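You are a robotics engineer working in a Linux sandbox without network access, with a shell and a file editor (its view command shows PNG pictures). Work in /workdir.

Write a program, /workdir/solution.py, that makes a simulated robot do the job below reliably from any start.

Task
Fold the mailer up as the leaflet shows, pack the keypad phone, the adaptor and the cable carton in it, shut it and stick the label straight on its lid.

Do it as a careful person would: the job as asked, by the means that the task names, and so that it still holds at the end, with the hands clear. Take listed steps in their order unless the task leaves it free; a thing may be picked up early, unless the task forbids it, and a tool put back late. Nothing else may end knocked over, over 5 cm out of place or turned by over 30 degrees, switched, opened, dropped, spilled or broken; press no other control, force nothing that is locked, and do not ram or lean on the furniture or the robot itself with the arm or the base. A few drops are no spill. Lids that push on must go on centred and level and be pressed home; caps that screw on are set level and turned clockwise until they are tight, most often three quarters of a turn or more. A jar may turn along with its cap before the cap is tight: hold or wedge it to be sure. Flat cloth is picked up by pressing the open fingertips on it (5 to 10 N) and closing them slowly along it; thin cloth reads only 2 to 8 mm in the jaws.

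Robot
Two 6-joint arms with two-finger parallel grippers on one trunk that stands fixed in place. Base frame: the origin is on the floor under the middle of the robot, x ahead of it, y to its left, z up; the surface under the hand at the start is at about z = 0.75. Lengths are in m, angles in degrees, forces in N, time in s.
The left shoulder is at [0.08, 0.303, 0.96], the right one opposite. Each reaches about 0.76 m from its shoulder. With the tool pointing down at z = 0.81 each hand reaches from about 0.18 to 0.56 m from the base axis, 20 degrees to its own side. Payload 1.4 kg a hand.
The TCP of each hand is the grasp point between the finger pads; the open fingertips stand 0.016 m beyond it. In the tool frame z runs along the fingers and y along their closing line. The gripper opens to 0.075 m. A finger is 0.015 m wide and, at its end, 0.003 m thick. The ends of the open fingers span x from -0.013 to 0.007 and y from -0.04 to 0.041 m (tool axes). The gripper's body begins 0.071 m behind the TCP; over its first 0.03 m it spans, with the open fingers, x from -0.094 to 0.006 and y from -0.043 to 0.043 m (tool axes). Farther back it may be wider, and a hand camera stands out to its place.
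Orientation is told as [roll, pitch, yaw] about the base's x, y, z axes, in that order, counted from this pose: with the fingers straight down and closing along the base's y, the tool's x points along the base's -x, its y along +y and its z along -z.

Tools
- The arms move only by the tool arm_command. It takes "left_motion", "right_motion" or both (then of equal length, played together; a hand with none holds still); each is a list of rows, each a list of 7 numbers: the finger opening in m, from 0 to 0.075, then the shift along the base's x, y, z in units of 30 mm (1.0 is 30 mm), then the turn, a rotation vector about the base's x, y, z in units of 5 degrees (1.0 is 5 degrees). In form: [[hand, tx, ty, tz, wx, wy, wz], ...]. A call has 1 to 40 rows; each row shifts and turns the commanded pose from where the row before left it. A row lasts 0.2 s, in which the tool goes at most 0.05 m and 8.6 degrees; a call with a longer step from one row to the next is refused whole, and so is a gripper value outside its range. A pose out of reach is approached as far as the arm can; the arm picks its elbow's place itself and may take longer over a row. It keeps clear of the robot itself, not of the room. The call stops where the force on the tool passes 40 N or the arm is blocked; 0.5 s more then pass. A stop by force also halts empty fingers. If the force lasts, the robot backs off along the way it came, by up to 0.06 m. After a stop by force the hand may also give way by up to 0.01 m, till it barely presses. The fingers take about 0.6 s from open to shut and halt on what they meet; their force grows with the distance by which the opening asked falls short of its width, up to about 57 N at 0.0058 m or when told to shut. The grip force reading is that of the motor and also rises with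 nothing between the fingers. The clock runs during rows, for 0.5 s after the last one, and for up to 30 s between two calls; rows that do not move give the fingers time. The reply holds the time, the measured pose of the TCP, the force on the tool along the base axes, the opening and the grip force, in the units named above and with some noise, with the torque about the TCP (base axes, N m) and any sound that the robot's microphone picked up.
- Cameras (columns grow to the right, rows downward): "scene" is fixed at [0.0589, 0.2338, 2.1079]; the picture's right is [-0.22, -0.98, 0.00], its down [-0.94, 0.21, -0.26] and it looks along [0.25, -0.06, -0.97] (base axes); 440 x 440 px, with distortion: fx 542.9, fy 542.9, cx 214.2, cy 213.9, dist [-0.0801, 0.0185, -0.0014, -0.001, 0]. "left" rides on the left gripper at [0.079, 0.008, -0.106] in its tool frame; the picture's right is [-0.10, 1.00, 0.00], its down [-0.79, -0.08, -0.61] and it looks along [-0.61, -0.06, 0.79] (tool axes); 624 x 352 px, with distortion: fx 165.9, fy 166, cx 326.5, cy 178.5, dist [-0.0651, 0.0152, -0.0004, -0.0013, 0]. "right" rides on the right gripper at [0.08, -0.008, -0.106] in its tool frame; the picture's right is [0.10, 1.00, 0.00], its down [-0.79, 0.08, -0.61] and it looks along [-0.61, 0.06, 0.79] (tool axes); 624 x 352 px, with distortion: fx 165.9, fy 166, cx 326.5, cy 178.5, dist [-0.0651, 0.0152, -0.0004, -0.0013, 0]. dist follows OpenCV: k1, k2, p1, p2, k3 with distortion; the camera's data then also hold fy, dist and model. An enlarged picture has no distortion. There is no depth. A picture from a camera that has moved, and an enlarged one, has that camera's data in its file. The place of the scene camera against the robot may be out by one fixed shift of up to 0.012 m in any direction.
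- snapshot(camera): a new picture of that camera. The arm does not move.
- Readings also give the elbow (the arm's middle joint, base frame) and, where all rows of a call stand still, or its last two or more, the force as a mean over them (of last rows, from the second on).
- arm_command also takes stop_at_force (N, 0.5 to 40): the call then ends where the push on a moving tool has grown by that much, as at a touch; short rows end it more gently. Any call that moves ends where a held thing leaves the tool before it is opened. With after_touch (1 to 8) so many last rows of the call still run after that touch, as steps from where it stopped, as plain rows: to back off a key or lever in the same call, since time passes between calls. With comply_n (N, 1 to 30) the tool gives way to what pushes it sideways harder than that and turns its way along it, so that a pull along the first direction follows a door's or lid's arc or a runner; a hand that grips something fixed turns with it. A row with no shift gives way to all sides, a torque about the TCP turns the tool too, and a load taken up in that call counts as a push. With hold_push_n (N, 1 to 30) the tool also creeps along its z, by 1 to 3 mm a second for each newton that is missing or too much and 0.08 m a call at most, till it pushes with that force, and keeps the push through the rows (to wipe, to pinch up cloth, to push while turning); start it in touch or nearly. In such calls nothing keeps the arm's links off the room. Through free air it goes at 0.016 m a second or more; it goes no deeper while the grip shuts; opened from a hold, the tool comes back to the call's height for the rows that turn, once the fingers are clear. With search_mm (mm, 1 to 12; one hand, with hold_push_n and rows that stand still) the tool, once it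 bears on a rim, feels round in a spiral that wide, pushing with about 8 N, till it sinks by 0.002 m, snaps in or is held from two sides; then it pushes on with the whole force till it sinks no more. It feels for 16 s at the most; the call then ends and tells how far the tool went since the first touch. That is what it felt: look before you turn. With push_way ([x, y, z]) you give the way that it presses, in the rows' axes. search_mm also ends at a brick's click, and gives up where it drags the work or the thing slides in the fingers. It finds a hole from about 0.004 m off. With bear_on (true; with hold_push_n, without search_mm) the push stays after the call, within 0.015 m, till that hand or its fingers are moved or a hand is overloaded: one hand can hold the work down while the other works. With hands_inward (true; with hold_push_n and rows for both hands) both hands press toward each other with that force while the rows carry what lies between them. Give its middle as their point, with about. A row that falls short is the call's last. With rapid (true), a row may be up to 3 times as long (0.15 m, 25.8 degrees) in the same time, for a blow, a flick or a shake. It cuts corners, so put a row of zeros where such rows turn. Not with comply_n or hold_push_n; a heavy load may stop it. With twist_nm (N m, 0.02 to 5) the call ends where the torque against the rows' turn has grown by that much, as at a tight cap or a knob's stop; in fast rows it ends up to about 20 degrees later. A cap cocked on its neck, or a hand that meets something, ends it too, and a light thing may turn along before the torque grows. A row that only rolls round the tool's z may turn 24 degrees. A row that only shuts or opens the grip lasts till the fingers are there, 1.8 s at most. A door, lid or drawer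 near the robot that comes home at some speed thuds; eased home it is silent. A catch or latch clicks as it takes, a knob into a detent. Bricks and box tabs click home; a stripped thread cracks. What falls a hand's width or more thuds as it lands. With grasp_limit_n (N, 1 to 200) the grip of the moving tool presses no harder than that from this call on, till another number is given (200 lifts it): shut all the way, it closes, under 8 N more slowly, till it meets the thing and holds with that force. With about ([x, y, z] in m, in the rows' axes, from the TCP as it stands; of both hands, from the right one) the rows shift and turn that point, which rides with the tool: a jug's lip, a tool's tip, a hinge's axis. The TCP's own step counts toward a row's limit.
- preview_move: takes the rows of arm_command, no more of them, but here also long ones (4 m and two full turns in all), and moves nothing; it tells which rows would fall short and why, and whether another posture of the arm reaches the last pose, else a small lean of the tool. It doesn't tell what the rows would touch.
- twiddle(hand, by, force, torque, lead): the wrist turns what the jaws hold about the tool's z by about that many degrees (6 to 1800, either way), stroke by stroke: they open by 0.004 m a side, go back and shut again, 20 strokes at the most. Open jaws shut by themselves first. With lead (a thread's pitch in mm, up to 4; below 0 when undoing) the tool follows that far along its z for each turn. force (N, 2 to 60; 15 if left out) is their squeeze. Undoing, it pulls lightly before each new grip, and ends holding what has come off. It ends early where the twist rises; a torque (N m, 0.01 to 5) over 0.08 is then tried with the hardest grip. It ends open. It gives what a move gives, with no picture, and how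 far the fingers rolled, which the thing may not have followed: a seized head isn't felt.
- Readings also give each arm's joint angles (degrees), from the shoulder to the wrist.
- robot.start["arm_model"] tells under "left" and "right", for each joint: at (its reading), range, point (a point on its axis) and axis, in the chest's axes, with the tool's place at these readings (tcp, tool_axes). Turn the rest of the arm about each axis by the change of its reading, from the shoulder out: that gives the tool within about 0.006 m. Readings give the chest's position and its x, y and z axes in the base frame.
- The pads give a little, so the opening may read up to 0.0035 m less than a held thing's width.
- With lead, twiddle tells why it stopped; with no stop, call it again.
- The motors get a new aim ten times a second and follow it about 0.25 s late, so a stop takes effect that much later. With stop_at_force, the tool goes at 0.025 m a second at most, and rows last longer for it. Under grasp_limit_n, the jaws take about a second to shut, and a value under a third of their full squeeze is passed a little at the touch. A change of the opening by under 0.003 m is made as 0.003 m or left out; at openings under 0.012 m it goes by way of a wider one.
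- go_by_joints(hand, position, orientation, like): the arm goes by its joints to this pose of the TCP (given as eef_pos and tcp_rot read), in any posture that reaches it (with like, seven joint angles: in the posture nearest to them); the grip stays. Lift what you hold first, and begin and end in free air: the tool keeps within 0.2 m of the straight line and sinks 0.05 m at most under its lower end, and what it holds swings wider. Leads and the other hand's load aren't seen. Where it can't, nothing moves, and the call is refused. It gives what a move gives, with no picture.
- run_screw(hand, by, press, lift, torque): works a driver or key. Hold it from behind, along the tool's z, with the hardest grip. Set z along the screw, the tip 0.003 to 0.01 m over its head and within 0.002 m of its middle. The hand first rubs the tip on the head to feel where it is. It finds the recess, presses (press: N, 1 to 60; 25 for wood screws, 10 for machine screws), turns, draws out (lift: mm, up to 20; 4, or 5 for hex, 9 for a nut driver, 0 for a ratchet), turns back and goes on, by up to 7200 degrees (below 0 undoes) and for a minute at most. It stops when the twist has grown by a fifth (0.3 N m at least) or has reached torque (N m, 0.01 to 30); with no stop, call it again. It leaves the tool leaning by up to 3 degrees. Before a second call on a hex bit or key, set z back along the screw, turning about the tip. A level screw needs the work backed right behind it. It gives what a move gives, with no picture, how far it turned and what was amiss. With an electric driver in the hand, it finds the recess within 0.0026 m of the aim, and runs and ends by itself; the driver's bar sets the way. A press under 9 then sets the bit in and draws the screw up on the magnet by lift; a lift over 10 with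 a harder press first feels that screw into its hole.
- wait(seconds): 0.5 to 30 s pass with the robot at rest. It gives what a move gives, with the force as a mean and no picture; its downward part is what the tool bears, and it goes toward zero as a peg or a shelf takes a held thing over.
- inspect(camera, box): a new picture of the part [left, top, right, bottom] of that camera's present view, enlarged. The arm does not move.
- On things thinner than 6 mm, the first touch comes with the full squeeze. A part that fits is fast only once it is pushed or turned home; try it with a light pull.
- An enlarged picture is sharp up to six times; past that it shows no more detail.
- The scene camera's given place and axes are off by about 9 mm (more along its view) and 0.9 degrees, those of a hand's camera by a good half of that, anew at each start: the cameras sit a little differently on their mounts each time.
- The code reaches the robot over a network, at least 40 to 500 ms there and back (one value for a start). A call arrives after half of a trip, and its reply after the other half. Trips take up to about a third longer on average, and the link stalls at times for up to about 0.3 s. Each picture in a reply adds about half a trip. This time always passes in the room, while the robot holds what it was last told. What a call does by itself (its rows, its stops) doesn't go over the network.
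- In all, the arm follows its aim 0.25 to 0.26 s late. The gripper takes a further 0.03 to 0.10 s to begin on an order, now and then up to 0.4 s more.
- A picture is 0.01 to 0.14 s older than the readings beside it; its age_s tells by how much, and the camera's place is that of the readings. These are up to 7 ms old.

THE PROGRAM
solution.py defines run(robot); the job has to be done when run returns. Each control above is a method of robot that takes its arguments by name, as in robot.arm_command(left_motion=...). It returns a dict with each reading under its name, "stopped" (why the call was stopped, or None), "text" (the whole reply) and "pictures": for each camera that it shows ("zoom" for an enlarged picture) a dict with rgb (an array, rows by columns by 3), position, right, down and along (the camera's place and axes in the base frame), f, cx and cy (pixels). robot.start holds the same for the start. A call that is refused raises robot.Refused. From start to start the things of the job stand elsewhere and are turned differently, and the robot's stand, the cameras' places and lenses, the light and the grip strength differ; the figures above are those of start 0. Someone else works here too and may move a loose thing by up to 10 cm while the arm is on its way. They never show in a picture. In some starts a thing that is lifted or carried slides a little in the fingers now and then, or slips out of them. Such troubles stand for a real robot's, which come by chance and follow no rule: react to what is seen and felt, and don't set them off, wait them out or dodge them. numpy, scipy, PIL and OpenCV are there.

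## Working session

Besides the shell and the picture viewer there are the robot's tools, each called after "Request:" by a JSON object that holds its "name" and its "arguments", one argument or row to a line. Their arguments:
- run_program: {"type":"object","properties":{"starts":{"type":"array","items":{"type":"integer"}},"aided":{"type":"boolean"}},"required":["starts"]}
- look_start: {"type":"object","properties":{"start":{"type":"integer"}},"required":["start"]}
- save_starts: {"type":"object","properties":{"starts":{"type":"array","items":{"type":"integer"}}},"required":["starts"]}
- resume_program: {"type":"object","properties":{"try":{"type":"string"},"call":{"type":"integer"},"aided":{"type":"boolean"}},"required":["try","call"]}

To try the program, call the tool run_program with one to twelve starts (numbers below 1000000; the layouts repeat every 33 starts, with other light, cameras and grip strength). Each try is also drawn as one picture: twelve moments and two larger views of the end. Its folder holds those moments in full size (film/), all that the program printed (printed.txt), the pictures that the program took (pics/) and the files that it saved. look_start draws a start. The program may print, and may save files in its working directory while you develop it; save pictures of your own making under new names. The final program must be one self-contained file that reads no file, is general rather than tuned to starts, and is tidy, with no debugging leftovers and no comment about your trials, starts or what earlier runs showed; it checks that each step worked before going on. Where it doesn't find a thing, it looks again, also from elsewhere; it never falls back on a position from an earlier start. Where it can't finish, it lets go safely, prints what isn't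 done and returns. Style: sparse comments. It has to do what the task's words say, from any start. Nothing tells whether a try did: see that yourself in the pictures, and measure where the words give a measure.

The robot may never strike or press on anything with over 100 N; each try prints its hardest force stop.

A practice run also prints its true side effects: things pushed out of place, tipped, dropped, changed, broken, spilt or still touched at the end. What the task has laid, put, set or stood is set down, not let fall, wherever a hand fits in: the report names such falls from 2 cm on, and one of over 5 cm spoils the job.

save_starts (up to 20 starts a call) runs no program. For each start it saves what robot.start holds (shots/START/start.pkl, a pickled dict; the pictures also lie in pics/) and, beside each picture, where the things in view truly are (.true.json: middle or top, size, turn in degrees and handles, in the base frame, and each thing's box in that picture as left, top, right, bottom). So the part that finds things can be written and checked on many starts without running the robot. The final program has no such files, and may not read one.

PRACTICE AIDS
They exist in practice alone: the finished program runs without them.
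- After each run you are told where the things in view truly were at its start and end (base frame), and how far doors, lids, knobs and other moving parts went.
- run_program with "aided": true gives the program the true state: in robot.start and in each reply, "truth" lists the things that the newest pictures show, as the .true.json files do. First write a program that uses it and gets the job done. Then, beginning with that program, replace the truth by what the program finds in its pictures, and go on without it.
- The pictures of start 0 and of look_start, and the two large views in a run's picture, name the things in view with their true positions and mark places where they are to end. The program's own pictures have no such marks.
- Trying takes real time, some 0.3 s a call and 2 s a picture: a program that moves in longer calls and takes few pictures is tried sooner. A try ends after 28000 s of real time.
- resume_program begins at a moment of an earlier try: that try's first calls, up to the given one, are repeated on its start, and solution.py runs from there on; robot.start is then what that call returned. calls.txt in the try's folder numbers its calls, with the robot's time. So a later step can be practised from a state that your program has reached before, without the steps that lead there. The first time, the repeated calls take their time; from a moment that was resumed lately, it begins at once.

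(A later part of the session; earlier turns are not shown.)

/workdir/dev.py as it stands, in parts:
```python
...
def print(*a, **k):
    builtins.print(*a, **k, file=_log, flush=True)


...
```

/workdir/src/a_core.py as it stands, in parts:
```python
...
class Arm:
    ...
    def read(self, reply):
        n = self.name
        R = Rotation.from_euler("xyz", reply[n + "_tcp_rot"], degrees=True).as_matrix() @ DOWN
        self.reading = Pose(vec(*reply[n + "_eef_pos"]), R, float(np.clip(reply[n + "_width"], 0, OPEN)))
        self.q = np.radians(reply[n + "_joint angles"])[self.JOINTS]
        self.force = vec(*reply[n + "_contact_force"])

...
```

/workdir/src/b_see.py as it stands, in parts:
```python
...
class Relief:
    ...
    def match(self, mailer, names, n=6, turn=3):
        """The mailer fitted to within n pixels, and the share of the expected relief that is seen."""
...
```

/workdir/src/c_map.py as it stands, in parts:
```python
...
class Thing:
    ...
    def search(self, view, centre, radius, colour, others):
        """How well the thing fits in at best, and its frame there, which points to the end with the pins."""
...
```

```bash
cd /workdir; cat > tools/rolls.py <<'E'
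import glob,re,sys
for f in sorted(glob.glob('runs/'+sys.argv[1]+'/log.txt')):
    L=open(f).read().split('\n')
    for i,l in enumerate(L):
        if re.match(r'\d+ raise_sid\+6 L',l):
            k=i
            while '.measure' not in L[k]: k-=1
            m=re.search(r"err \[(.*?)\] (\S+).*'back': ([\d.]+).*\[([\d.None]+), \S+, ([\d.None]+)\]",L[k])
            j=i; seq=[]; n=0; last=''; pin=''
            while j<len(L) and '.roll_side' not in L[j] and '####' not in L[j]:
                if 'follow+5' in L[j] and 'w0' not in L[j]:
                    t=re.search(r'lwt=(\d+)',L[j]); seq.append(t and t[1]); last=L[j]
                if 'roll_side+1' in L[j] and 'g5' in L[j] and not pin: pin=L[j]
                n+= 'roll_side+21' in L[j] or 'roll_side+20' in L[j] and 0
                j+=1
            g=lambda s,n:(re.search(n+r'=(\d+)',s) or [0,'-'])[1]
            p=re.search(r'L\[(.*?)\] F\[(.*?)\].*m\[(.*?)\] (\S+)',last)
            print(f[5:-8].replace('_start','_'),'bw',m[4],'seen',m[3],'fw',m[5],'| lwt',' '.join(map(str,seq[:8])),'|',p and 'L %s F %s m %s %s'%p.groups(),'liw',g(last,'liw'),'low',g(last,'low'),'| pin',g(pin,'lwt'),g(pin,'liw'),L[j][-5:] if j<len(L) else '')
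E
python3 tools/rolls.py '09[4-8]_*'
```

```text
094_10 bw 84.1 seen 84.8 fw 87.2 | lwt 26 52 71 89 92 92 92 | L 2 81 43 F 1 -2 2 m 5 -3 1 -0 liw 32 low 90 | pin 71 109  True
094_13 bw 87.9 seen 88.7 fw 87.1 | lwt 30 54 72 92 99 99 99 | L 2 81 42 F -1 -1 1 m 3 -1 1 0 liw 25 low 90 | pin 74 106  True
094_2 bw 85.6 seen 86.5 fw 87.8 | lwt 29 54 73 87 97 97 97 97 | L -2 85 40 F 0 -3 2 m 6 -6 1 -0 liw 34 low 88 | pin 74 106  True
094_22 bw 84.8 seen 85.2 fw 87.6 | lwt 30 54 73 88 96 96 96 | L 2 81 42 F -1 -1 2 m 11 -2 1 -1 liw 25 low 90 | pin 69 111  True
094_26 bw 85.6 seen 86.7 fw 88.4 | lwt 29 51 70 93 97 98 | L 2 82 42 F 0 -3 2 m 3 -1 1 -1 liw 27 low 88 | pin 79 101  True
094_3 bw 84.8 seen 85.3 fw 87.3 | lwt 30 53 71 87 94 96 96 | L 3 82 42 F 0 -2 1 m 3 5 1 -0 liw 29 low 88 | pin 70 110  True
094_5 bw 84.1 seen 84.4 fw 87.5 | lwt 30 57 72 92 93 93 93 | L 2 84 42 F -1 -1 2 m 14 2 1 0 liw 33 low 89 | pin 72 108  True
094_7 bw 86.4 seen 86.7 fw 87.8 | lwt 31 52 72 93 98 98 | L 2 81 42 F 0 -3 3 m 14 5 1 1 liw 26 low 88 | pin 79 101  True
094_8 bw 84.8 seen 85.1 fw 87.3 | lwt 31 54 73 90 96 96 96 | L 2 83 42 F 0 0 2 m 0 0 1 0 liw 29 low 90 | pin 74 107  True
095_115 bw 86.1 seen 86.7 fw 87.9 | lwt 30 54 70 92 87 87 86 | L 3 85 43 F 1 -3 2 m 5 1 1 1 liw 40 low 87 | pin 72 108  True
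095_117 bw 84.9 seen 85.5 fw 87.1 | lwt 31 52 72 90 96 96 | L 2 84 42 F -1 -1 1 m 12 -1 1 1 liw 29 low 88 | pin 72 108  True
095_122 bw 85.5 seen 86.1 fw 87.6 | lwt 26 47 69 89 98 98 | L 2 84 44 F 0 -2 2 m 12 0 1 -0 liw 24 low 88 | pin - -  True
095_124 bw 86.9 seen 87.7 fw 87.3 | lwt 31 54 73 92 90 89 | L 2 84 41 F -1 -1 2 m -1 4 1 1 liw 37 low 87 | pin 69 111  True
095_126 bw 86.1 seen 86.7 fw 88.5 | lwt 28 51 71 90 72 68 | L 4 85 42 F 0 -1 3 m 5 -2 1 -1 liw 62 low 85 | pin 70 110  True
095_128 bw 85.1 seen 86.4 fw 88.8 | lwt 29 54 72 91 97 97 | L 2 85 42 F 0 -2 2 m 3 7 1 0 liw 29 low 88 | pin 69 111  True
095_129 bw 85.5 seen 86.3 fw 87.4 | lwt 30 54 72 90 93 93 93 | L 3 84 43 F 1 -4 1 m -5 0 1 -0 liw 31 low 88 | pin - -  True
095_130 bw 86.9 seen 88.1 fw 89.5 | lwt 35 58 73 92 92 92 | L 2 85 42 F 1 -2 2 m 3 0 3 -1 liw 32 low 88 | pin 73 107  True
095_17 bw 85.1 seen 85.1 fw 87.5 | lwt 26 56 72 94 96 | L 1 84 43 F -1 -1 3 m 9 -13 1 -2 liw 28 low 89 | pin 73 107  True
095_2 bw 85.1 seen 85.7 fw 86.9 | lwt 30 52 70 89 87 86 85 83 | L -1 89 41 F 0 -2 2 m 5 -6 1 -0 liw 48 low 87 | pin 69 111  True
095_4 bw 85.2 seen 86.0 fw 87.5 | lwt 32 54 71 89 92 91 91 90 | L 1 88 42 F 0 -2 2 m 9 -8 1 -1 liw 38 low 88 | pin 75 106  True
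096_138 bw 87.2 seen 88.0 fw 87.7 | lwt 34 55 73 92 90 89 89 | L 2 84 43 F 1 -3 2 m 3 -1 1 -1 liw 34 low 87 | pin 74 106  True
096_141 bw 85.9 seen 86.9 fw 88.3 | lwt 29 53 74 92 93 98 | L 0 86 40 F 0 -1 1 m -10 2 1 0 liw 31 low 88 | pin 70 110  True
096_143 bw 85.3 seen 86.3 fw 87.6 | lwt 32 55 71 91 89 89 89 88 | L 0 87 42 F 1 -1 1 m 4 -4 1 -0 liw 41 low 87 | pin 75 106  True
096_145 bw 86.6 seen 87.6 fw 88.2 | lwt 31 55 72 94 88 87 87 86 | L 0 87 40 F 1 -2 1 m 1 -1 1 -0 liw 45 low 87 | pin 72 108  True
096_146 bw 84.7 seen 85.9 fw 87.8 | lwt 36 55 73 92 95 95 95 | L 3 84 42 F 0 -3 0 m -4 2 1 -0 liw 28 low 88 | pin 74 106  True
096_151 bw 84.7 seen 85.2 fw 87.4 | lwt 31 51 71 90 80 78 77 | L 2 84 43 F 1 -3 2 m 8 -2 1 -1 liw 52 low 86 | pin 68 112  True
096_152 bw 82.8 seen 83.2 fw 87.9 | lwt 32 56 72 89 90 89 | L 2 85 42 F 0 -1 1 m 9 -1 1 -1 liw 36 low 88 | pin 69 111  True
096_153 bw 86.2 seen 86.8 fw 86.7 | lwt 26 51 72 95 92 | L 2 84 43 F 0 -1 4 m -2 0 1 0 liw 33 low 88 | pin 70 110  True
096_160 bw 85.4 seen 86.2 fw 87.6 | lwt 31 54 70 92 88 88 88 | L 2 84 43 F 0 -2 1 m 3 0 1 0 liw 36 low 87 | pin 69 112  True
096_4 bw 86.4 seen 87.4 fw 88.1 | lwt 27 54 72 89 98 98 | L 1 83 43 F 1 -1 2 m 7 -8 1 -1 liw 25 low 88 | pin 70 110  True
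097_100 bw 84.2 seen 84.6 fw 86.9 | lwt 27 53 70 91 86 85 | L 1 85 41 F 0 -2 2 m 3 1 1 1 liw 43 low 87 | pin 70 110  True
097_104 bw 84.4 seen 84.9 fw 86.7 | lwt 30 53 72 93 88 88 | L 2 85 43 F 0 -2 2 m 13 3 1 1 liw 37 low 87 | pin 71 109  True
097_109 bw 84.1 seen 84.6 fw 86.2 | lwt 26 52 72 92 90 92 | L 2 85 42 F 0 -2 2 m 3 -3 1 0 liw 35 low 88 | pin 69 112  True
097_113 bw 85.4 seen 86.2 fw 87.9 | lwt 36 56 73 92 90 89 89 | L 3 85 43 F 0 -1 2 m 0 2 2 -0 liw 35 low 87 | pin 76 104  True
097_118 bw 87.8 seen 88.1 fw 86.8 | lwt 29 54 70 92 86 84 84 81 | L 0 88 41 F -1 -1 2 m 6 -3 1 -1 liw 51 low 86 | pin 71 109  True
097_123 bw 85.7 seen 86.2 fw 87.3 | lwt 28 53 71 94 88 88 | L 2 84 44 F -2 -1 2 m 5 -6 1 -0 liw 35 low 87 | pin 71 110  True
097_124 bw 85.2 seen 85.8 fw 87.8 | lwt 31 53 71 92 90 90 | L 2 84 42 F -1 -2 2 m 0 4 1 0 liw 34 low 87 | pin 74 106  True
097_132 bw 87.5 seen 88.1 fw 88.1 | lwt 34 57 74 94 90 | L 2 85 43 F 1 0 2 m 2 1 2 1 liw 34 low 87 | pin 74 106  True
097_134 bw 82.9 seen 83.2 fw 86.8 | lwt 26 51 70 90 88 89 | L 2 84 43 F -1 -2 2 m 6 -9 1 -1 liw 41 low 88 | pin 70 110  True
097_143 bw 86.0 seen 87.0 fw 87.3 | lwt 32 56 73 92 92 92 92 91 | L -1 87 41 F 0 -2 1 m 5 -5 1 -1 liw 39 low 88 | pin 73 107  True
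097_153 bw 84.5 seen 84.5 fw 88.4 | lwt 22 54 73 92 95 95 | L 2 84 43 F 0 0 3 m 3 -1 2 -0 liw 30 low 90 | pin 78 102  True
098_118 bw 88.1 seen 88.5 fw 86.7 | lwt 29 52 71 94 87 87 85 | L 2 85 42 F 0 -1 1 m 5 -2 1 0 liw 43 low 86 | pin 71 109  True
098_125 bw 86.2 seen 87.0 fw 87.1 | lwt 34 57 73 92 93 92 | L 2 84 42 F -2 -2 2 m 3 4 1 -1 liw 30 low 88 | pin 70 110  True
098_132 bw 86.0 seen 86.5 fw 87.2 | lwt 36 56 74 95 92 | L 3 85 44 F 0 -1 2 m 3 1 1 0 liw 31 low 88 | pin 70 110  True
098_168 bw 84.9 seen 84.8 fw 87.1 | lwt 30 56 72 92 96 96 | L 3 85 43 F 0 -2 2 m 7 3 1 0 liw 30 low 88 | pin 71 109  True
098_172 bw 85.6 seen 86.3 fw 87.9 | lwt 28 52 70 92 87 85 | L 3 85 42 F -1 -1 2 m 10 2 1 0 liw 43 low 87 | pin 70 110  True
098_173 bw 84.8 seen 85.4 fw 88.1 | lwt 30 54 72 92 87 87 86 | L 3 85 42 F 0 -2 1 m 1 -1 1 1 liw 40 low 87 | pin 68 112  True
098_177 bw 87.8 seen 88.5 fw 87.6 | lwt 34 58 73 91 98 98 98 | L 2 84 42 F 1 -2 2 m 8 2 2 -0 liw 23 low 89 | pin 73 107  True
098_180 bw 87.1 seen 87.6 fw 86.3 | lwt 34 55 70 91 88 86 86 | L 4 85 43 F 0 -2 2 m 0 1 1 -0 liw 39 low 86 | pin 72 108  True
098_186 bw 86.7 seen 87.1 fw 86.4 | lwt 29 54 72 92 98 98 98 98 | L 2 86 41 F 1 -1 1 m 3 2 1 -0 liw 29 low 88 | pin 69 111  True
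098_187 bw 86.0 seen 86.4 fw 87.8 | lwt 30 55 71 91 90 89 | L 2 83 42 F 0 -1 2 m 10 -1 1 -0 liw 35 low 87 | pin 73 107  True
098_197 bw 84.1 seen 85.3 fw 87.3 | lwt 35 57 71 90 93 93 93 | L 2 85 42 F 1 -2 1 m -5 8 2 1 liw 29 low 88 | pin 72 108  True
```

```bash
cd /workdir; sed -n 1,75p src/b_see.py; for s in 1013 1022 1020; do echo $s; awk '{printf "%s:%s%s ", $1, $2, ($4=="arm_command"?"":"("substr($4,1,3)")")}' runs/100_start$s/calls.txt | tr ' ' '\n' | sed -n '235,430p' | grep -n '(' | tr '\n' ' '; echo; done
```

```text
class View:
    """A picture and the camera that took it; less the camera's tone, white has no hue and the bench no light."""

    WOOD = vec(-0.26, 0.54, 0)

    def __init__(self, picture, tone=(0, 0, 0)):
        self.rgb = np.asarray(picture["rgb"])
        self.o = vec(*picture["position"])
        axes = np.column_stack([picture[k] for k in ("right", "down", "along")])
        self.R = Rotation.from_matrix(axes).as_matrix()
        self.f = vec(picture["f"], picture.get("fy", picture["f"]))
        self.c = vec(picture["cx"], picture["cy"])
        self.dist = np.zeros(5) if picture.get("dist") is None else vec(*picture["dist"])
        self.size = vec(*self.rgb.shape[1::-1])
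        self.log = np.log(cv2.GaussianBlur(self.rgb.astype(np.float32), (0, 0), 0.8) + 6)
        self.hue = cv2.GaussianBlur(self.log[..., [1, 0]] - self.log[..., [0, 2]], (0, 0), 1.0) - np.float32(tone[:2])
        self.log -= np.float32(tone[2])

    def tone(self):
        """The camera's tone, from the bench: the warmest of the common colours before the robot."""
        grid = np.dstack([*np.mgrid[0.3:0.7:0.005, -0.4:0.4:0.005], np.full((80, 160), BENCH)])
        px = self.project(grid)
        use = self.shows(px) & ((grid - self.o) @ self.R[:, 2] > 0.05)
        colours = np.dstack([self.sample(self.hue, px), self.sample(self.log, px)[..., 1]])[use]
        colours = colours[(colours[:, 1] - colours[:, 0] > 0.35) & (colours[:, 2] > 3.5)]
        pale = colours[:, 0] - 0.4 * colours[:, 1]
        return np.median(colours[abs(pale - np.percentile(pale, 15)) < 0.05], 0) - self.WOOD

    def moved(self, x, pivot):
        view, turn = copy.copy(self), expm(x[3:])
        view.o, view.R = pivot + turn @ (self.o - pivot) + x[:3], turn @ self.R
        return view

    def project(self, P):
        Q = (P - self.o) @ self.R
        n = np.clip(Q[..., :2] / np.maximum(Q[..., 2:], 1e-3), -4, 4)
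        x, y = n[..., 0], n[..., 1]
        k1, k2, p1, p2, _ = self.dist
        r = x * x + y * y
        s = 1 + k1 * r + k2 * r * r
        return np.stack([x * s + 2 * p1 * x * y + p2 * (r + 2 * x * x),
                         y * s + p1 * (r + 2 * y * y) + 2 * p2 * x * y], -1) * self.f + self.c

    def rays(self, px):
        n = ((np.asarray(px, float) - self.c) / self.f).reshape(-1, 1, 2)
        n = cv2.undistortPoints(n, np.eye(3), self.dist)[:, 0]
        return np.c_[n, np.ones(len(n))] @ self.R.T

    def lift(self, px, z):
        d = self.rays(px)
        return self.o + d * (z - self.o[2]) / d[:, 2:]

    def shows(self, px, margin=0):
        return ((px > margin) & (px < self.size - 1 - margin)).all(-1)

    def sample(self, image, px):
        px = px.astype(np.float32)
        return cv2.remap(image, px[..., 0], px[..., 1], cv2.INTER_LINEAR, borderMode=cv2.BORDER_REPLICATE)


def mirrored(half):
    return half + [(u, -v) for u, v in half[::-1]]


def blank_panels():
    """Each panel's parent, the way it reaches out from its crease, and its outline in mm."""
    panels = {
        "floor": (None, (0, 0), mirrored([(-54, 95.7), (54, 95.7)])),
        "front": ("floor", (-1, 0), mirrored([(-106, 2), (-109, 8), (-116.2, 10.5), (-116.2, 92.2), (-54, 92.2)])),
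        "back": ("floor", (1, 0), mirrored([(54, 92.2), (117, 92.2)])),
        "lid": ("back", (1, 0), mirrored([(117, 84.5), (221.5, 84.5)])),
        "tuck": ("lid", (1, 0), mirrored([(221.5, 80), (260, 80), (272, 74), (278, 57)])),
    }
1013
17:251:390.4(ins) 22:256:402.9(pre) 34:268:421.9(ins) 36:270:426.3(pre) 52:286:456.5(ins) 53:287:458.3(ins) 64:298:478.8(ins) 91:325:526.0(ins) 95:329:536.8(ins) 102:336:550.8(ins) 109:343:565.1(ins) 110:344:567.5(ins) 134:368:612.8(ins) 148:382:638.3(ins) 
1022
1:235:347.6(ins) 3:237:350.9(ins) 5:239:354.0(ins) 7:241:356.7(ins) 14:248:369.8(ins) 38:272:411.0(ins) 49:283:431.4(ins) 92:326:495.1(ins) 105:339:515.4(ins) 112:346:528.2(ins) 114:348:531.7(ins) 116:350:534.9(ins) 118:352:538.1(ins) 120:354:541.5(ins) 122:356:544.8(ins) 131:365:560.0(ins) 135:369:570.1(ins) 143:377:583.6(ins) 145:379:587.6(ins) 147:381:591.0(ins) 149:383:594.5(ins) 151:385:597.6(ins) 153:387:600.8(ins) 160:394:614.0(ins) 165:399:623.9(ins) 177:411:643.6(ins) 187:421:659.2(ins) 189:423:662.7(ins) 191:425:666.1(ins) 193:427:669.5(ins) 195:429:672.6(ins) 
1020
12:246:386.3(ins) 16:250:397.3(ins) 22:256:409.7(ins) 24:258:412.9(ins) 26:260:416.1(ins) 28:262:419.4(ins) 30:264:422.3(ins) 32:266:425.4(ins) 34:268:428.2(ins) 41:275:441.2(ins) 65:299:482.2(ins) 82:316:508.6(ins) 117:351:559.3(ins) 144:378:599.8(ins) 149:383:609.0(ins) 150:384:610.3(ins) 151:385:610.6(pre) 152:386:610.7(pre) 153:387:610.8(pre) 154:388:610.8(pre) 155:389:610.9(pre) 156:390:611.0(pre) 159:393:616.7(sna) 167:401:627.9(ins) 180:414:650.9(ins) 181:415:652.2(ins) 182:416:652.5(pre) 183:417:652.7(pre) 184:418:652.8(pre) 185:419:652.9(pre) 188:422:657.8(sna) 
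```

```bash
cd /workdir; cat > tools/clamps.py <<'E'
import glob,re,sys
for f in sorted(glob.glob('runs/'+sys.argv[1]+'/log.txt')):
    t=open(f).read()
    if '#### fold_left_ears' not in t: continue
    t=t.split('#### fold_left_ears')[1].split('#### fold_left_side')[0]
    out=[];prev=''
    for l in t.split('\n'):
        m=re.search(r"\.measure (\S+).*'back': ([\d.]+).*\[([\d.None]+), (\S+), ([\d.None]+)\]",l)
        if m: out.append('%.0f/%.0f'%(float(m[2]),float(m[3]))+(' lid%s'%m[4] if m[4]!='None' and abs(float(m[4]))>2 else ''))
        n=re.match(r'\d+ (stand_bac|clamp_ear|take_ears|fold_ear|take_fron|raise_sid)',l)
        if n and n[1]!=prev:
            prev=n[1]; g=re.search(r' g(\d+)',l)
            out.append({'stand_bac':'SB','clamp_ear':'CL','take_ears':'TE','fold_ear':'FE','take_fron':'TF','raise_sid':'RS'}[n[1]]+(g[1] if g and n[1]=='clamp_ear' else ''))
    print(f[5:-8].replace('_start','_'),' '.join(out))
E
python3 tools/clamps.py '09[6-8]_*'; grep -h '\.plan ' runs/09[5-8]_start{123,132,146}/log.txt; grep -n FEEDER src/*.py | head -3
```

```text
096_138 SB 77/76 lid4.6 CL10 77/76 79/78 79/79 87/86 87/87 FE 87/87 TE 88/87 RS
096_141 SB 80/79 lid4.2 CL 80/79 83/82 84/83 84/83 84/84 85/84 86/85 FE 86/86 TE 87/86 RS
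096_143 SB 77/76 lid4.1 CL9 77/76 79/78 84/83 84/84 85/84 86/85 FE 86/85 TE 86/85 RS
096_145 SB 78/77 lid4.9 CL8 77/76 81/80 81/81 82/81 83/82 85/85 86/86 FE 87/86 TE 88/87 RS
096_146 SB 79/78 lid6.2 CL8 79/78 82/81 83/82 84/82 84/83 85/84 85/84 FE 85/84 TE 86/85 RS
096_151 SB 75/74 lid4.7 CL9 75/74 77/76 78/77 79/78 80/79 75/74 75/74 77/76 78/77 79/78 90/89 75/74 75/74 76/76 78/77 78/78 93/92 75/74 75/74 75/75 77/76 83/82 83/83 85/84 85/84 FE 85/85 TE 85/85 RS
096_152 SB 77/76 lid4.6 CL26 76/76 77/76 78/77 79/78 80/80 76/76 76/76 77/77 78/77 79/78 80/80 76/76 76/76 78/77 78/78 81/80 83/82 83/82 FE 83/83 TE 83/83 RS
096_153 SB 74/73 lid4.1 CL9 74/73 78/77 78/78 79/78 86/85 86/86 FE 87/86 TE 87/86 RS
096_160 SB 78/78 lid3.7 CL30 78/78 79/78 79/79 80/80 81/81 79/78 78/78 79/78 79/79 81/80 82/81 79/78 78/78 80/80 83/83 84/84 84/84 85/84 86/85 FE 86/85 TE 86/85 RS
096_4 SB 81/79 lid3.7 CL7 79/78 80/80 81/80 82/81 84/83 86/85 86/86 FE 87/86 TE 87/86 RS
097_100 SB 77/77 lid3.8 CL10 77/77 79/79 82/81 82/82 83/82 84/84 84/84 FE 85/84 TE 85/84 RS
097_104 SB 79/79 lid4.6 CL9 79/78 82/81 83/83 84/84 84/84 85/84 85/84 FE 85/84 TE 85/84 RS
097_109 SB 75/74 lid4.8 CL30 74/74 75/74 75/75 77/76 83/83 83/83 FE 84/84 TE 85/84 RS
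097_113 SB 78/77 lid4.5 CL8 78/77 80/79 81/80 83/82 84/83 85/84 86/85 FE 86/85 TE 86/85 RS
097_118 SB 77/76 lid3.9 CL9 76/76 79/78 81/80 81/81 90/89 76/76 76/76 76/76 77/76 78/77 80/79 76/76 76/75 76/76 77/76 78/78 88/87 88/87 FE 88/88 TE 88/88 RS
097_123 SB 77/77 lid3.4 CL6 76/76 82/82 85/85 86/85 FE 86/86 TE 86/86 RS
097_124 SB 77/76 lid4.1 CL8 77/76 80/79 81/81 82/82 84/83 85/84 85/84 FE 86/85 TE 86/85 RS
097_132 SB 77/76 lid3.7 CL10 77/75 79/78 80/79 81/80 88/86 88/87 FE 88/87 TE 88/88 RS
097_134 SB 74/74 lid4.6 CL8 73/73 76/76 77/76 78/77 80/80 74/73 73/73 76/76 78/78 80/79 81/81 73/73 73/73 75/74 75/75 78/77 80/80 74/73 74/73 75/75 76/76 77/77 80/80 74/73 74/73 78/78 78/78 80/80 82/82 83/82 FE 83/83 TE 83/83 RS
097_143 SB 77/76 lid4.8 CL8 77/76 79/78 84/83 86/85 86/86 FE 87/86 TE 87/86 RS
097_153 SB 75/75 CL27 75/75 75/75 76/75 76/76 77/77 75/75 75/75 79/79 80/80 81/81 89/89 75/75 75/75 78/78 80/80 81/81 82/82 75/75 75/75 77/76 78/78 79/79 83/83 83/84 FE 84/84 TE 84/84 RS
098_118 SB 76/75 lid4.1 CL9 75/75 78/78 79/79 80/80 91/91 76/75 76/75 76/76 76/76 78/77 88/87 88/87 FE 88/88 TE 88/88 RS
098_125 SB 79/78 lid4.7 CL8 79/78 83/82 86/86 86/86 FE 87/86 TE 87/86 RS
098_132 SB 77/76 lid4.6 CL10 77/76 78/77 78/77 85/85 86/85 FE 86/86 TE 86/86 RS
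098_168 SB 77/76 lid4.1 CL10 77/76 77/77 78/77 80/80 82/81 77/76 76/76 79/79 81/80 82/81 82/82 86/88 89/89 FE 90/89 TE 90/89 77/76 TF 73/73 CL7 73/73 75/75 75/76 81/81 83/82 76/76 76/76 80/80 81/81 82/82 84/84 84/84 85/85 TE 85/85 RS
098_172 SB 77/76 lid3.9 CL8 77/76 82/81 82/82 83/83 84/84 85/85 85/85 FE 86/85 TE 86/86 RS
098_173 SB 78/77 lid4.5 CL9 77/77 81/81 83/82 84/83 84/83 84/84 84/84 85/84 FE 85/85 TE 85/85 RS
098_177 SB 78/77 lid3.9 CL9 78/77 80/79 81/81 82/82 87/87 88/87 FE 88/88 TE 88/88 RS
098_180 SB 78/77 lid4.3 CL9 78/77 81/80 87/86 88/87 FE 88/87 TE 88/87 RS
098_186 SB 75/74 lid3.7 CL9 74/74 77/76 77/77 79/78 86/86 86/86 FE 87/87 TE 87/87 RS
098_187 SB 80/79 lid3.9 CL26 79/79 80/80 81/81 82/82 83/83 83/83 79/79 79/79 79/79 80/80 82/81 82/82 79/79 79/79 79/79 83/82 83/83 84/84 84/84 85/85 86/86 FE 86/86 TE 86/86 RS
098_197 SB 76/75 lid4.4 CL9 75/75 lid4.4 79/78 lid4.4 81/80 lid4.4 82/81 lid4.4 83/82 lid4.4 84/83 lid4.4 85/84 FE 85/84 TE 85/84 RS
   .plan 68.6 (0.375 0.090 10) (0.400 0.110 10) (0.400 0.110 10) (0.385 0.140 0) (0.400 0.020 5) (0.370 0.060 5) [] edge 0.273
   .plan 68.6 (0.375 0.090 10) (0.400 0.110 10) (0.400 0.110 10) (0.385 0.140 0) (0.400 0.020 5) (0.370 0.060 5) [] edge 0.273
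   .plan 68.6 (0.375 0.090 10) (0.400 0.110 10) (0.400 0.110 10) (0.385 0.140 0) (0.400 0.020 5) (0.370 0.060 5) [] edge 0.273
   .plan 196.7 (0.370 0.090 10) (0.400 0.110 10) (0.390 0.120 0) (0.395 0.180 0) (0.400 0.100 5) (0.370 0.120 5) [] edge 0.223
   .plan 194.7 (0.370 0.090 10) (0.400 0.110 10) (0.390 0.120 0) (0.395 0.180 0) (0.400 0.100 5) (0.375 0.120 5) [] edge 0.223
   .plan 34.2 (0.370 0.050 0) (0.385 0.050 0) (0.385 0.010 -5) (0.385 0.100 0) (0.400 0.060 5) (0.400 0.060 5) [] edge 0.228
src/c_map.py:105:FEEDER_HEIGHT = 0.075
src/c_map.py:106:FEEDER = (-0.032, 0.112, -0.061, 0.061)
src/c_map.py:111:    top, sheet = Map(view, centre, radius, 0.004, FEEDER_HEIGHT), oblong(*LABEL)
```

```bash
cd /workdir; sed -n 75,125p src/b_see.py; grep -n "class Relief" -A88 src/b_see.py src/c_*.py | sed 's/^src\/[a-z_]*.py-[0-9]*-//'
```

```text
    }
    ear = [(56.5, 92.2), (56.5, 139), (60, 142), (99.5, 142), (113.5, 118), (115, 92.2)]
    sides = {
        "front ear": ("front", [(-u, v) for u, v in ear[::-1]]),
        "back ear": ("back", ear),
        "outer": ("floor", [(-55.5, 95.7), (-55.5, 158.8), (55.5, 158.8), (55.5, 95.7)]),
        "top": ("outer", [(-52, 158.8), (-52, 165.6), (52, 165.6), (52, 158.8)]),
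        "inner": ("top", [(-52, 165.6), (-48.5, 227.6), (48.5, 227.6), (52, 165.6)]),
        "wing": ("lid", [(120, 84.5), (126, 103), (137, 117), (151, 130), (164, 138.5), (196, 138.5), (215, 84.5)]),
    }
    for hand, s in SIDE.items():
        for name, (parent, outline) in sides.items():
            parent = f"{hand} {parent}" if parent in sides else parent
            panels[f"{hand} {name}"] = (parent, (0, s), [(u, s * v) for u, v in outline[::s]])
    return panels


class Mailer:
    """Where the mailer lies and how far each crease is folded."""

    PANELS = blank_panels()
    CARD = 0.003

    def __init__(self, frame, folds=None):
        self.frame = frame
        self.folds = dict.fromkeys(self.PANELS, 0.0) | (folds or {})

    def varied(self, x, names=()):
        f = self.frame
        folds = {n: self.folds[n] + np.degrees(a) for n, a in zip(names, x[3:])}
        return Mailer(Frame(f.o[0] + x[0], f.o[1] + x[1], f.yaw + np.degrees(x[2])), self.folds | folds)

    @classmethod
    def outline(cls, name):
        flat = np.array(cls.PANELS[name][2]) / 1000
        return np.c_[flat, np.full(len(flat), cls.CARD / 2)]

    def placements(self):
        """For each panel, the turn and shift that take it from the flat blank to its place."""
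        placed = {None: (self.frame.R, self.frame.o)}
        for name, (parent, way, _) in self.PANELS.items():
            R, t = placed[parent]
            if self.folds[name]:
                way = vec(*way, 0)
                crease = way * (self.outline(name) @ way).min() + (0, 0, self.CARD / 2)
                turn = expm(cross(way, (0, 0, 1)) * np.radians(self.folds[name]))
                R, t = R @ turn, t + R @ (crease - turn @ crease)
            placed[name] = R, t
        del placed[None]
        return placed

src/b_see.py:263:class Relief:
    """The fine changes of hue and light in a picture, to be matched against the faces of the folded mailer."""

    def __init__(self, view, edge):
        self.view, light = view, view.log[..., 1]
        self.card = np.maximum(card_colour(view.hue), -ramp(light, -0.75, -0.35))
        beyond = view.project(corners_of(edge - 0.3, edge, -0.6, 0.6) + BENCH * UP)
        cv2.fillPoly(self.card, [beyond.astype(np.int32)], 0)
        self.warm = cv2.erode(ramp(view.hue[..., 1] - view.hue[..., 0], 0.26, 0.44), np.ones((7, 7), np.uint8))[..., None]
        changes = detail(np.dstack([(view.hue[..., 0] - 0.4 * view.hue[..., 1]) / 0.04, view.log[..., 1] / 0.15]))
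        grain = ramp(cv2.GaussianBlur(abs(light - cv2.GaussianBlur(light, (0, 0), 1.2)), (0, 0), 1), 0, 0.08)
        self.seen = detail(np.dstack([cv2.GaussianBlur(np.clip(changes, -1, 1) * self.warm, (0, 0), 1), 2 * grain]))

    def pixels(self, mailer, span):
        return int(span * self.view.f[0] / ((mailer.frame.o - self.view.o) @ self.view.R[:, 2]))

    def guesses(self, mailer, names, span):
        """The mailer where it was, and where its colour and its relief put it within this span."""
        return mailer, self.cover(mailer, names, span), self.match(mailer, (), self.pixels(mailer, span), 6 + 100 * span)[0]

    def cover(self, mailer, names, span):
        """Searches for the silhouette that covers most card and least bench."""
        def halved(image):
            return cv2.resize(image.astype(np.float32), None, fx=0.5, fy=0.5, interpolation=cv2.INTER_AREA)

        def scored(trial):
            score, shift = peak(cv2.matchTemplate(card, halved(trial.silhouette(view)), cv2.TM_CCORR) - strayed)
            return score - 0.6 * sum(abs(trial.folds[name] - mailer.folds[name]) for name in names), 2 * shift

        view, n = self.view, self.pixels(mailer, span) // 2
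        card = np.pad(halved(self.card), n)
        strayed = 40 * (np.mgrid[-n:n + 1, -n:n + 1] ** 2).sum(0) / n ** 2
        return climb(view, mailer, names, scored, 400 * span, 24 + 400 * span, 13)

    def match(self, mailer, names, n=6, turn=3):
        """The mailer fitted to within n pixels, and the share of the expected relief that is seen."""
        def scored(trial):
            shape = trial.shaded(self.view)[n:-n, n:-n]
            x, y, w, h = np.maximum(cv2.boundingRect(shape[..., 0].astype(np.uint8)), (0, 0, 1, 1))
            score = cv2.matchTemplate(self.seen[y:y + h + 2 * n, x:x + w + 2 * n], shape[y:y + h, x:x + w], cv2.TM_CCORR)
            score, shift = peak(cv2.resize(score, None, fx=5, fy=5, interpolation=cv2.INTER_CUBIC))
            return score / (1 + sum(((trial.folds[name] - mailer.folds[name]) / 15) ** 2 for name in names)), shift / 5

        best = climb(self.view, mailer, names, scored, turn, 6, 7)
        shape = best.shaded(self.view)[..., :2]
        expected = (abs(detail(cv2.GaussianBlur(shape, (0, 0), 1))) * self.warm).sum()
        return best, (shape * self.seen[..., :2]).sum() / max(expected, 100)

    def fold(self, mailer, name, angles, trust=0.0):
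        """The one of these angles at which this panel fits the picture best, with so much trust in the expected one."""
        def fit(angle):
            shape = Mailer(mailer.frame, mailer.folds | {name: angle}).shaded(self.view)
            return (shape * (self.seen + self.card[..., None] * (0.1, 0, 0))).sum() - trust * abs(angle - mailer.folds[name])

        return max(angles, key=fit)


def search_blank(view, near=None, cell=0.004):
    """Matches the flat blank, at every place and heading or near a frame, against the card's colour."""
    n = int(0.31 / cell)
    middle, span = (vec(0.45, 0), 0.28) if near is None else (near.o, 0.05)
    steps = cell * np.arange(-n - int(span / cell), n + int(span / cell) + 1)
    x, y = np.meshgrid(middle[0] + steps, middle[1] + steps, indexing="ij")
    P = np.dstack([x, y, np.full_like(x, BENCH)])
    px, ray = view.project(P), P - view.o
    hue = view.sample(view.hue, px)
    seen = view.shows(px) & (ray @ view.R[:, 2] > 0.4 * np.linalg.norm(ray, axis=2))
    card = seen * card_colour(hue)
    best = (-np.inf,)
    for yaw in range(-180, 180, 4) if near is None else near.yaw + np.arange(-8, 9, 2):
        shape = np.zeros((2 * n + 1, 2 * n + 1), np.uint8)
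        for corners in Mailer(Frame(0, 0, yaw)).polygons().values():
            cv2.fillPoly(shape, [np.round((corners[:, 1::-1] / cell + n) * 8).astype(np.int32)], 1, shift=3)
        pattern = 2.0 * shape - cv2.dilate(shape, np.ones((11, 11), np.uint8))
        score = cv2.matchTemplate(card, pattern.astype(np.float32), cv2.TM_CCORR) / abs(pattern).sum()
        i, j = np.unravel_index(score.argmax(), score.shape)
        best = max(best, (score[i, j], x[i + n, 0], y[0, j + n], yaw))
    return best[0], Mailer(Frame(*best[1:]))
```

```bash
cd /workdir; for r in 096_start151 097_start134 098_start180; do echo == $r; awk '/#### fold_left_ears/,/#### fold_right_ears/' runs/$r/log.txt | grep -E 'clamp_ear|stand_fro|\.measure' | sed -E 's/ m\[[^]]*\] [-0-9]+//; s/.*\.measure ([0-9.]+).*err (\[[^]]*\]).*back.: ([0-9.]+).*\[(.*)\]$/      M \1 \2 \3 | \4/; s/ (rfe|rbe|llwg|lw..|low|liw|l)=[-0-9]+//g' | head -34 | cut -c1-110; done
```

```text
== 096_start151
      M 0.35 [5 2 1] 75.4 | 74.1, 4.7, 80.5
296 stand_fro+1 R[-58 -40 39] F[-3 -3 20] w3 g46 bw=74 fw=86 lbe=86 lfe=98
301 clamp_ear+8 L[11 92 21] F[0 0 1] w3 g9 bw=74 fw=86 lbe=91 lfe=91
      M 0.29 [4 2 1] 74.8 | 73.7, 1.3, 86.1
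303 clamp_ear+16 L[8 91 19] F[1 0 4] w3 g9 bw=76 fw=86 lbe=90 lfe=90
      M 0.29 [5 2 1] 77.0 | 76.0, 1.3, 86.1
305 clamp_ear+16 L[7 90 18] F[1 0 6] w3 g10 bw=77 fw=86 lbe=91 lfe=91
      M 0.29 [5 1 1] 77.6 | 76.9, 1.3, 86.2
307 clamp_ear+16 L[7 88 17] F[0 1 7] w3 g10 bw=78 fw=86 lbe=93 lfe=93
      M 0.27 [4 1 1] 79.0 | 78.0, 1.3, 86.5
309 clamp_ear+16 L[7 87 16] F[0 1 6] w3 g10 bw=79 fw=87 lbe=94 lfe=94
      M 0.28 [4 1 1] 80.2 | 79.3, 1.3, 86.6
311 clamp_ear+18 L[6 87 16] F[1 0 13] w2 g59 bw=80 fw=87 lbe=94 lfe=94
312 clamp_ear+21 L[6 90 14] F[-1 0 21] w2 g59 bw=80 fw=87 lbe=94 lfe=94
      M 0.34 [5 2 1] 74.8 | 74.1, 1.1, 86.5
318 stand_fro+1 R[-57 -39 39] F[-3 -3 19] w3 g46 bw=74 fw=86 lfe=93
323 clamp_ear+8 L[11 92 21] F[-1 0 2] w3 g9 bw=74 fw=86 lbe=91 lfe=90
      M 0.28 [4 2 1] 74.8 | 74.0, 1.1, 86.5
325 clamp_ear+16 L[8 91 19] F[2 0 4] w3 g10 bw=76 fw=86 lbe=90 lfe=90
      M 0.29 [5 2 1] 76.8 | 75.7, 1.1, 86.4
327 clamp_ear+16 L[8 90 18] F[0 0 6] w3 g9 bw=77 fw=86 lbe=92 lfe=91
      M 0.30 [4 1 1] 78.2 | 77.1, 1.1, 86.4
329 clamp_ear+16 L[8 88 17] F[0 0 7] w3 g10 bw=78 fw=87 lbe=94 lfe=94
      M 0.29 [5 1 1] 79.4 | 78.4, 1.1, 86.6
331 clamp_ear+16 L[3 91 8] F[1 0 5] w3 g5 bw=89 fw=87 lbe=90 lfe=90
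      M 0.31 [5 1 1] 90.1 | 89.0, 1.1, 86.8
333 clamp_ear+18 L[3 90 8] F[3 -1 6] w2 g59 bw=89 fw=87 lbe=90 lfe=90
334 clamp_ear+21 L[3 93 6] F[-1 0 18] w2 g59 bw=89 fw=87 lbe=90 lfe=90
      M 0.34 [5 1 1] 75.1 | 74.0, 0.9, 86.7
340 stand_fro+1 R[-58 -40 39] F[-3 -5 19] w3 g47 bw=74 fw=87 lfe=90
345 clamp_ear+8 L[11 93 21] F[0 0 2] w3 g10 bw=74 fw=87 lbe=89 lfe=89
      M 0.27 [4 2 1] 75.1 | 74.0, 0.9, 86.6
347 clamp_ear+16 L[8 92 20] F[1 0 3] w3 g10 bw=76 fw=87 lbe=89 lfe=89
      M 0.29 [5 1 1] 76.3 | 75.6, 0.9, 86.6
== 097_start134
      M 0.34 [ 4 -5  1] 74.0 | 73.5, 4.6, 81.4
316 stand_fro+1 R[-59 -42 31] F[-2 -2 17] w2 g53 bw=73 fw=85 lbe=87 lfe=98
322 clamp_ear+8 L[11 93 21] F[0 0 1] w3 g8 bw=73 fw=85 lbe=89 lfe=89
      M 0.34 [ 4 -6  1] 73.4 | 73.2, 1.3, 85.2
324 clamp_ear+16 L[7 92 18] F[1 1 3] w3 g9 bw=76 fw=85 lbe=89 lfe=89
      M 0.35 [ 4 -6  1] 76.0 | 75.7, 1.3, 85.3
326 clamp_ear+16 L[7 89 17] F[-2 0 6] w3 g9 bw=76 fw=85 lbe=92 lfe=92
      M 0.34 [ 4 -5  1] 76.6 | 76.3, 1.3, 85.4
328 clamp_ear+16 L[7 88 16] F[1 1 7] w3 g8 bw=77 fw=86 lbe=92 lfe=92
      M 0.35 [ 3 -6  1] 77.8 | 77.3, 1.3, 85.5
330 clamp_ear+16 L[6 88 14] F[1 0 7] w3 g9 bw=80 fw=86 lbe=92 lfe=92
      M 0.36 [ 4 -6  1] 80.0 | 79.7, 1.3, 85.5
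332 clamp_ear+18 L[6 88 14] F[0 0 9] w2 g53 bw=80 fw=86 lbe=92 lfe=92
333 clamp_ear+21 L[4 89 11] F[-1 0 20] w2 g53 bw=80 fw=86 lbe=92 lfe=92
      M 0.36 [ 3 -5  1] 74.0 | 73.4, 1.2, 85.5
339 stand_fro+1 R[-60 -41 31] F[-2 -2 17] w2 g53 bw=73 fw=86 lfe=92
345 clamp_ear+8 L[12 92 21] F[-1 0 2] w3 g9 bw=73 fw=86 lbe=91 lfe=91
      M 0.33 [ 5 -6  1] 73.4 | 73.4, 1.2, 85.5
347 clamp_ear+16 L[8 91 18] F[-1 1 4] w3 g9 bw=76 fw=86 lbe=90 lfe=90
      M 0.34 [ 4 -6  1] 76.4 | 76.2, 1.2, 85.5
349 clamp_ear+16 L[7 89 17] F[0 0 8] w3 g9 bw=78 fw=86 lbe=91 lfe=91
      M 0.36 [ 4 -5  1] 78.0 | 77.6, 1.2, 85.6
351 clamp_ear+16 L[7 88 15] F[0 -1 7] w3 g10 bw=79 fw=86 lbe=93 lfe=93
      M 0.35 [ 4 -5  1] 79.6 | 79.2, 1.2, 85.7
353 clamp_ear+16 L[6 87 14] F[1 0 6] w3 g9 bw=81 fw=86 lbe=93 lfe=93
      M 0.35 [ 4 -5  1] 81.2 | 80.7, 1.2, 85.7
355 clamp_ear+18 L[6 87 14] F[0 0 11] w2 g53 bw=81 fw=86 lbe=93 lfe=93
356 clamp_ear+21 L[5 90 11] F[-2 -2 22] w2 g53 bw=81 fw=86 lbe=93 lfe=93
      M 0.35 [ 5 -6  1] 73.4 | 73.4, 1.1, 85.7
362 stand_fro+1 R[-59 -41 32] F[0 -2 17] w2 g52 bw=73 fw=86 lfe=93
367 clamp_ear+8 L[11 91 21] F[-1 -1 2] w3 g9 bw=73 fw=86 lbe=91 lfe=91
      M 0.33 [ 4 -7  1] 73.4 | 73.4, 1.1, 85.6
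369 clamp_ear+16 L[8 89 19] F[2 0 3] w3 g9 bw=74 fw=86 lbe=90 lfe=90
      M 0.35 [ 4 -6  1] 74.8 | 74.5, 1.1, 85.6
== 098_start180
      M 0.33 [-3  0  1] 78.0 | 77.4, 4.3, 82.3
209 stand_fro+1 R[-57 -40 31] F[-1 0 11] w2 g54 bw=77 fw=86 lbe=83 lfe=100
218 clamp_ear+8 L[15 93 24] F[-2 0 2] w3 g9 bw=77 fw=86 lbe=91 lfe=91
      M 0.32 [-3  1  1] 78.0 | 77.4, 1.3, 86.1
220 clamp_ear+16 L[11 92 21] F[1 0 4] w3 g9 bw=80 fw=86 lbe=90 lfe=90
      M 0.31 [-3  2  1] 81.0 | 80.5, 1.3, 86.1
222 clamp_ear+16 L[9 92 16] F[-1 0 6] w3 g9 bw=86 fw=86 lbe=90 lfe=90
      M 0.33 [-3  1  1] 87.0 | 86.4, 1.3, 86.1
224 clamp_ear+18 L[8 91 16] F[1 0 5] w2 g54 bw=86 fw=86 lbe=90 lfe=90
225 clamp_ear+21 L[6 93 14] F[-3 0 15] w2 g54 bw=87 fw=86 lbe=90 lfe=90
      M 0.31 [-3  0  1] 87.6 | 87.0, 1.2, 86.3
      M 0.34 [-3  1  1] 87.6 | 87.3, 1.2, 86.4
```

```bash
cd /workdir; sed '/development only/,$d' runs/098_start168/solution.py > /tmp/s098.py; diff /tmp/s098.py runs/099_start1011/solution.py | cut -c1-190 | head -120; for s in 099_start1011 100_start1022; do echo $s; awk '$4!="arm_command"{printf "%s:%.0f%s ", $1, $2, substr($4,1,1)}' runs/$s/calls.txt | tr ' ' '\n' | awk -F: '$1>150 && $1<400' | tr '\n' ' '; echo; done
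```

```text
1079c1079,1080
<         self.tall = self.distances((cv2.morphologyEx(clutter, cv2.MORPH_OPEN, np.ones((6, 6), np.uint8)) > 0) | feeder)
---
>         parked_arm = (top.x < 0.42) & (top.y > 0.42)
>         self.tall = self.distances((cv2.morphologyEx(clutter, cv2.MORPH_OPEN, np.ones((6, 6), np.uint8)) > 0) & ~parked_arm | feeder)
1886,1887c1887,1889
<         deepest = self.frame.into([arm.aim.p, goal.p])[:, 0].max()
<         near, far, aside = self.frame.out([(-0.02, 0.26, height), (0.12, 0.33, height), (deepest, 0.35, height)])
---
>         tray = self.frame if self.mailer.folds["back"] else Frame(*self.plan["pack"])
>         deepest = tray.into([arm.aim.p, goal.p])[:, 0].max()
>         near, far, aside = tray.out([(-0.02, 0.26, height), (0.12, 0.33, height), (deepest, 0.35, height)])
1898c1900,1901
<                 cost += (max(0.025 - self.gap(way[-1], q, cloud), 0) / 0.01) ** 2 + (miss / 0.01) ** 2
---
>                 miss += max(0.008 - arm.deck_gap(way[-1]), 0)
>                 cost += (max(0.025 - self.gap(way[-1], q, cloud), 0) / 0.01) ** 2 + (miss / 0.004) ** 2
1959c1962,1964
<         move(0.02, left=high)
---
>         if not move(0.02, left=high):
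>             thing.missed.append((turn, tilt))
>             return False
1990c1995,1996
<         move(0.012, left=low.shifted(-0.003 * UP))
---
>         if move(0.012, left=low.shifted(0.009 * UP)):
>             move(0.004, left=low.shifted(-0.003 * UP))
2314a2321,2324
>                 if self.mailer.folds["back"] < 10 and not self.rig.previews("right", [self.under_front(-0.128, 0.012)]):
>                     self.plan["flat"] = self.plan["flat"] + (0.005, 0, 0)
>                     self.park(*HANDS)
>                     self.slide_blank()
2488c2498
<         except (Trouble, robot.Refused) as trouble:
---
>         except Exception as trouble:
2493,2494d2502
< 
< 
099_start1011
152:328s 154:331s 155:331i 157:334s 159:336s 160:336i 162:338s 166:347s 168:349s 169:350i 171:351s 173:353s 175:356s 176:356i 178:358s 180:361s 181:361i 183:363s 186:369i 197:387i 198:390p 199:390p 226:436i 231:450p 243:468i 245:474p 262:506i 274:528i 301:576i 305:588i 313:603i 315:608i 317:612i 319:617i 326:632i 350:677i 361:699i 366:710i 373:725i 380:740i 382:744i 384:749i 386:754i 388:758i 395:772i 
100_start1022
156:214i 158:220p 174:249i 188:271i 215:315i 219:326i 231:341i 233:344i 235:348i 237:351i 239:354i 241:357i 248:370i 272:411i 283:431i 326:495i 339:515i 346:528i 348:532i 350:535i 352:538i 354:542i 356:545i 365:560i 369:570i 377:584i 379:588i 381:591i 383:594i 385:598i 387:601i 394:614i 399:624i 
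```

Request:
{"name": "save_starts", "arguments": {
  "starts": [1011,1013,1014,1022]
}}

```text
shots/1011: start.pkl, pics/000_scene.true.json, pics/000_right.true.json, pics/000_left.true.json
shots/1013: start.pkl, pics/000_scene.true.json, pics/000_right.true.json, pics/000_left.true.json
shots/1014: start.pkl, pics/000_scene.true.json, pics/000_right.true.json, pics/000_left.true.json
shots/1022: start.pkl, pics/000_scene.true.json, pics/000_right.true.json, pics/000_left.true.json
```

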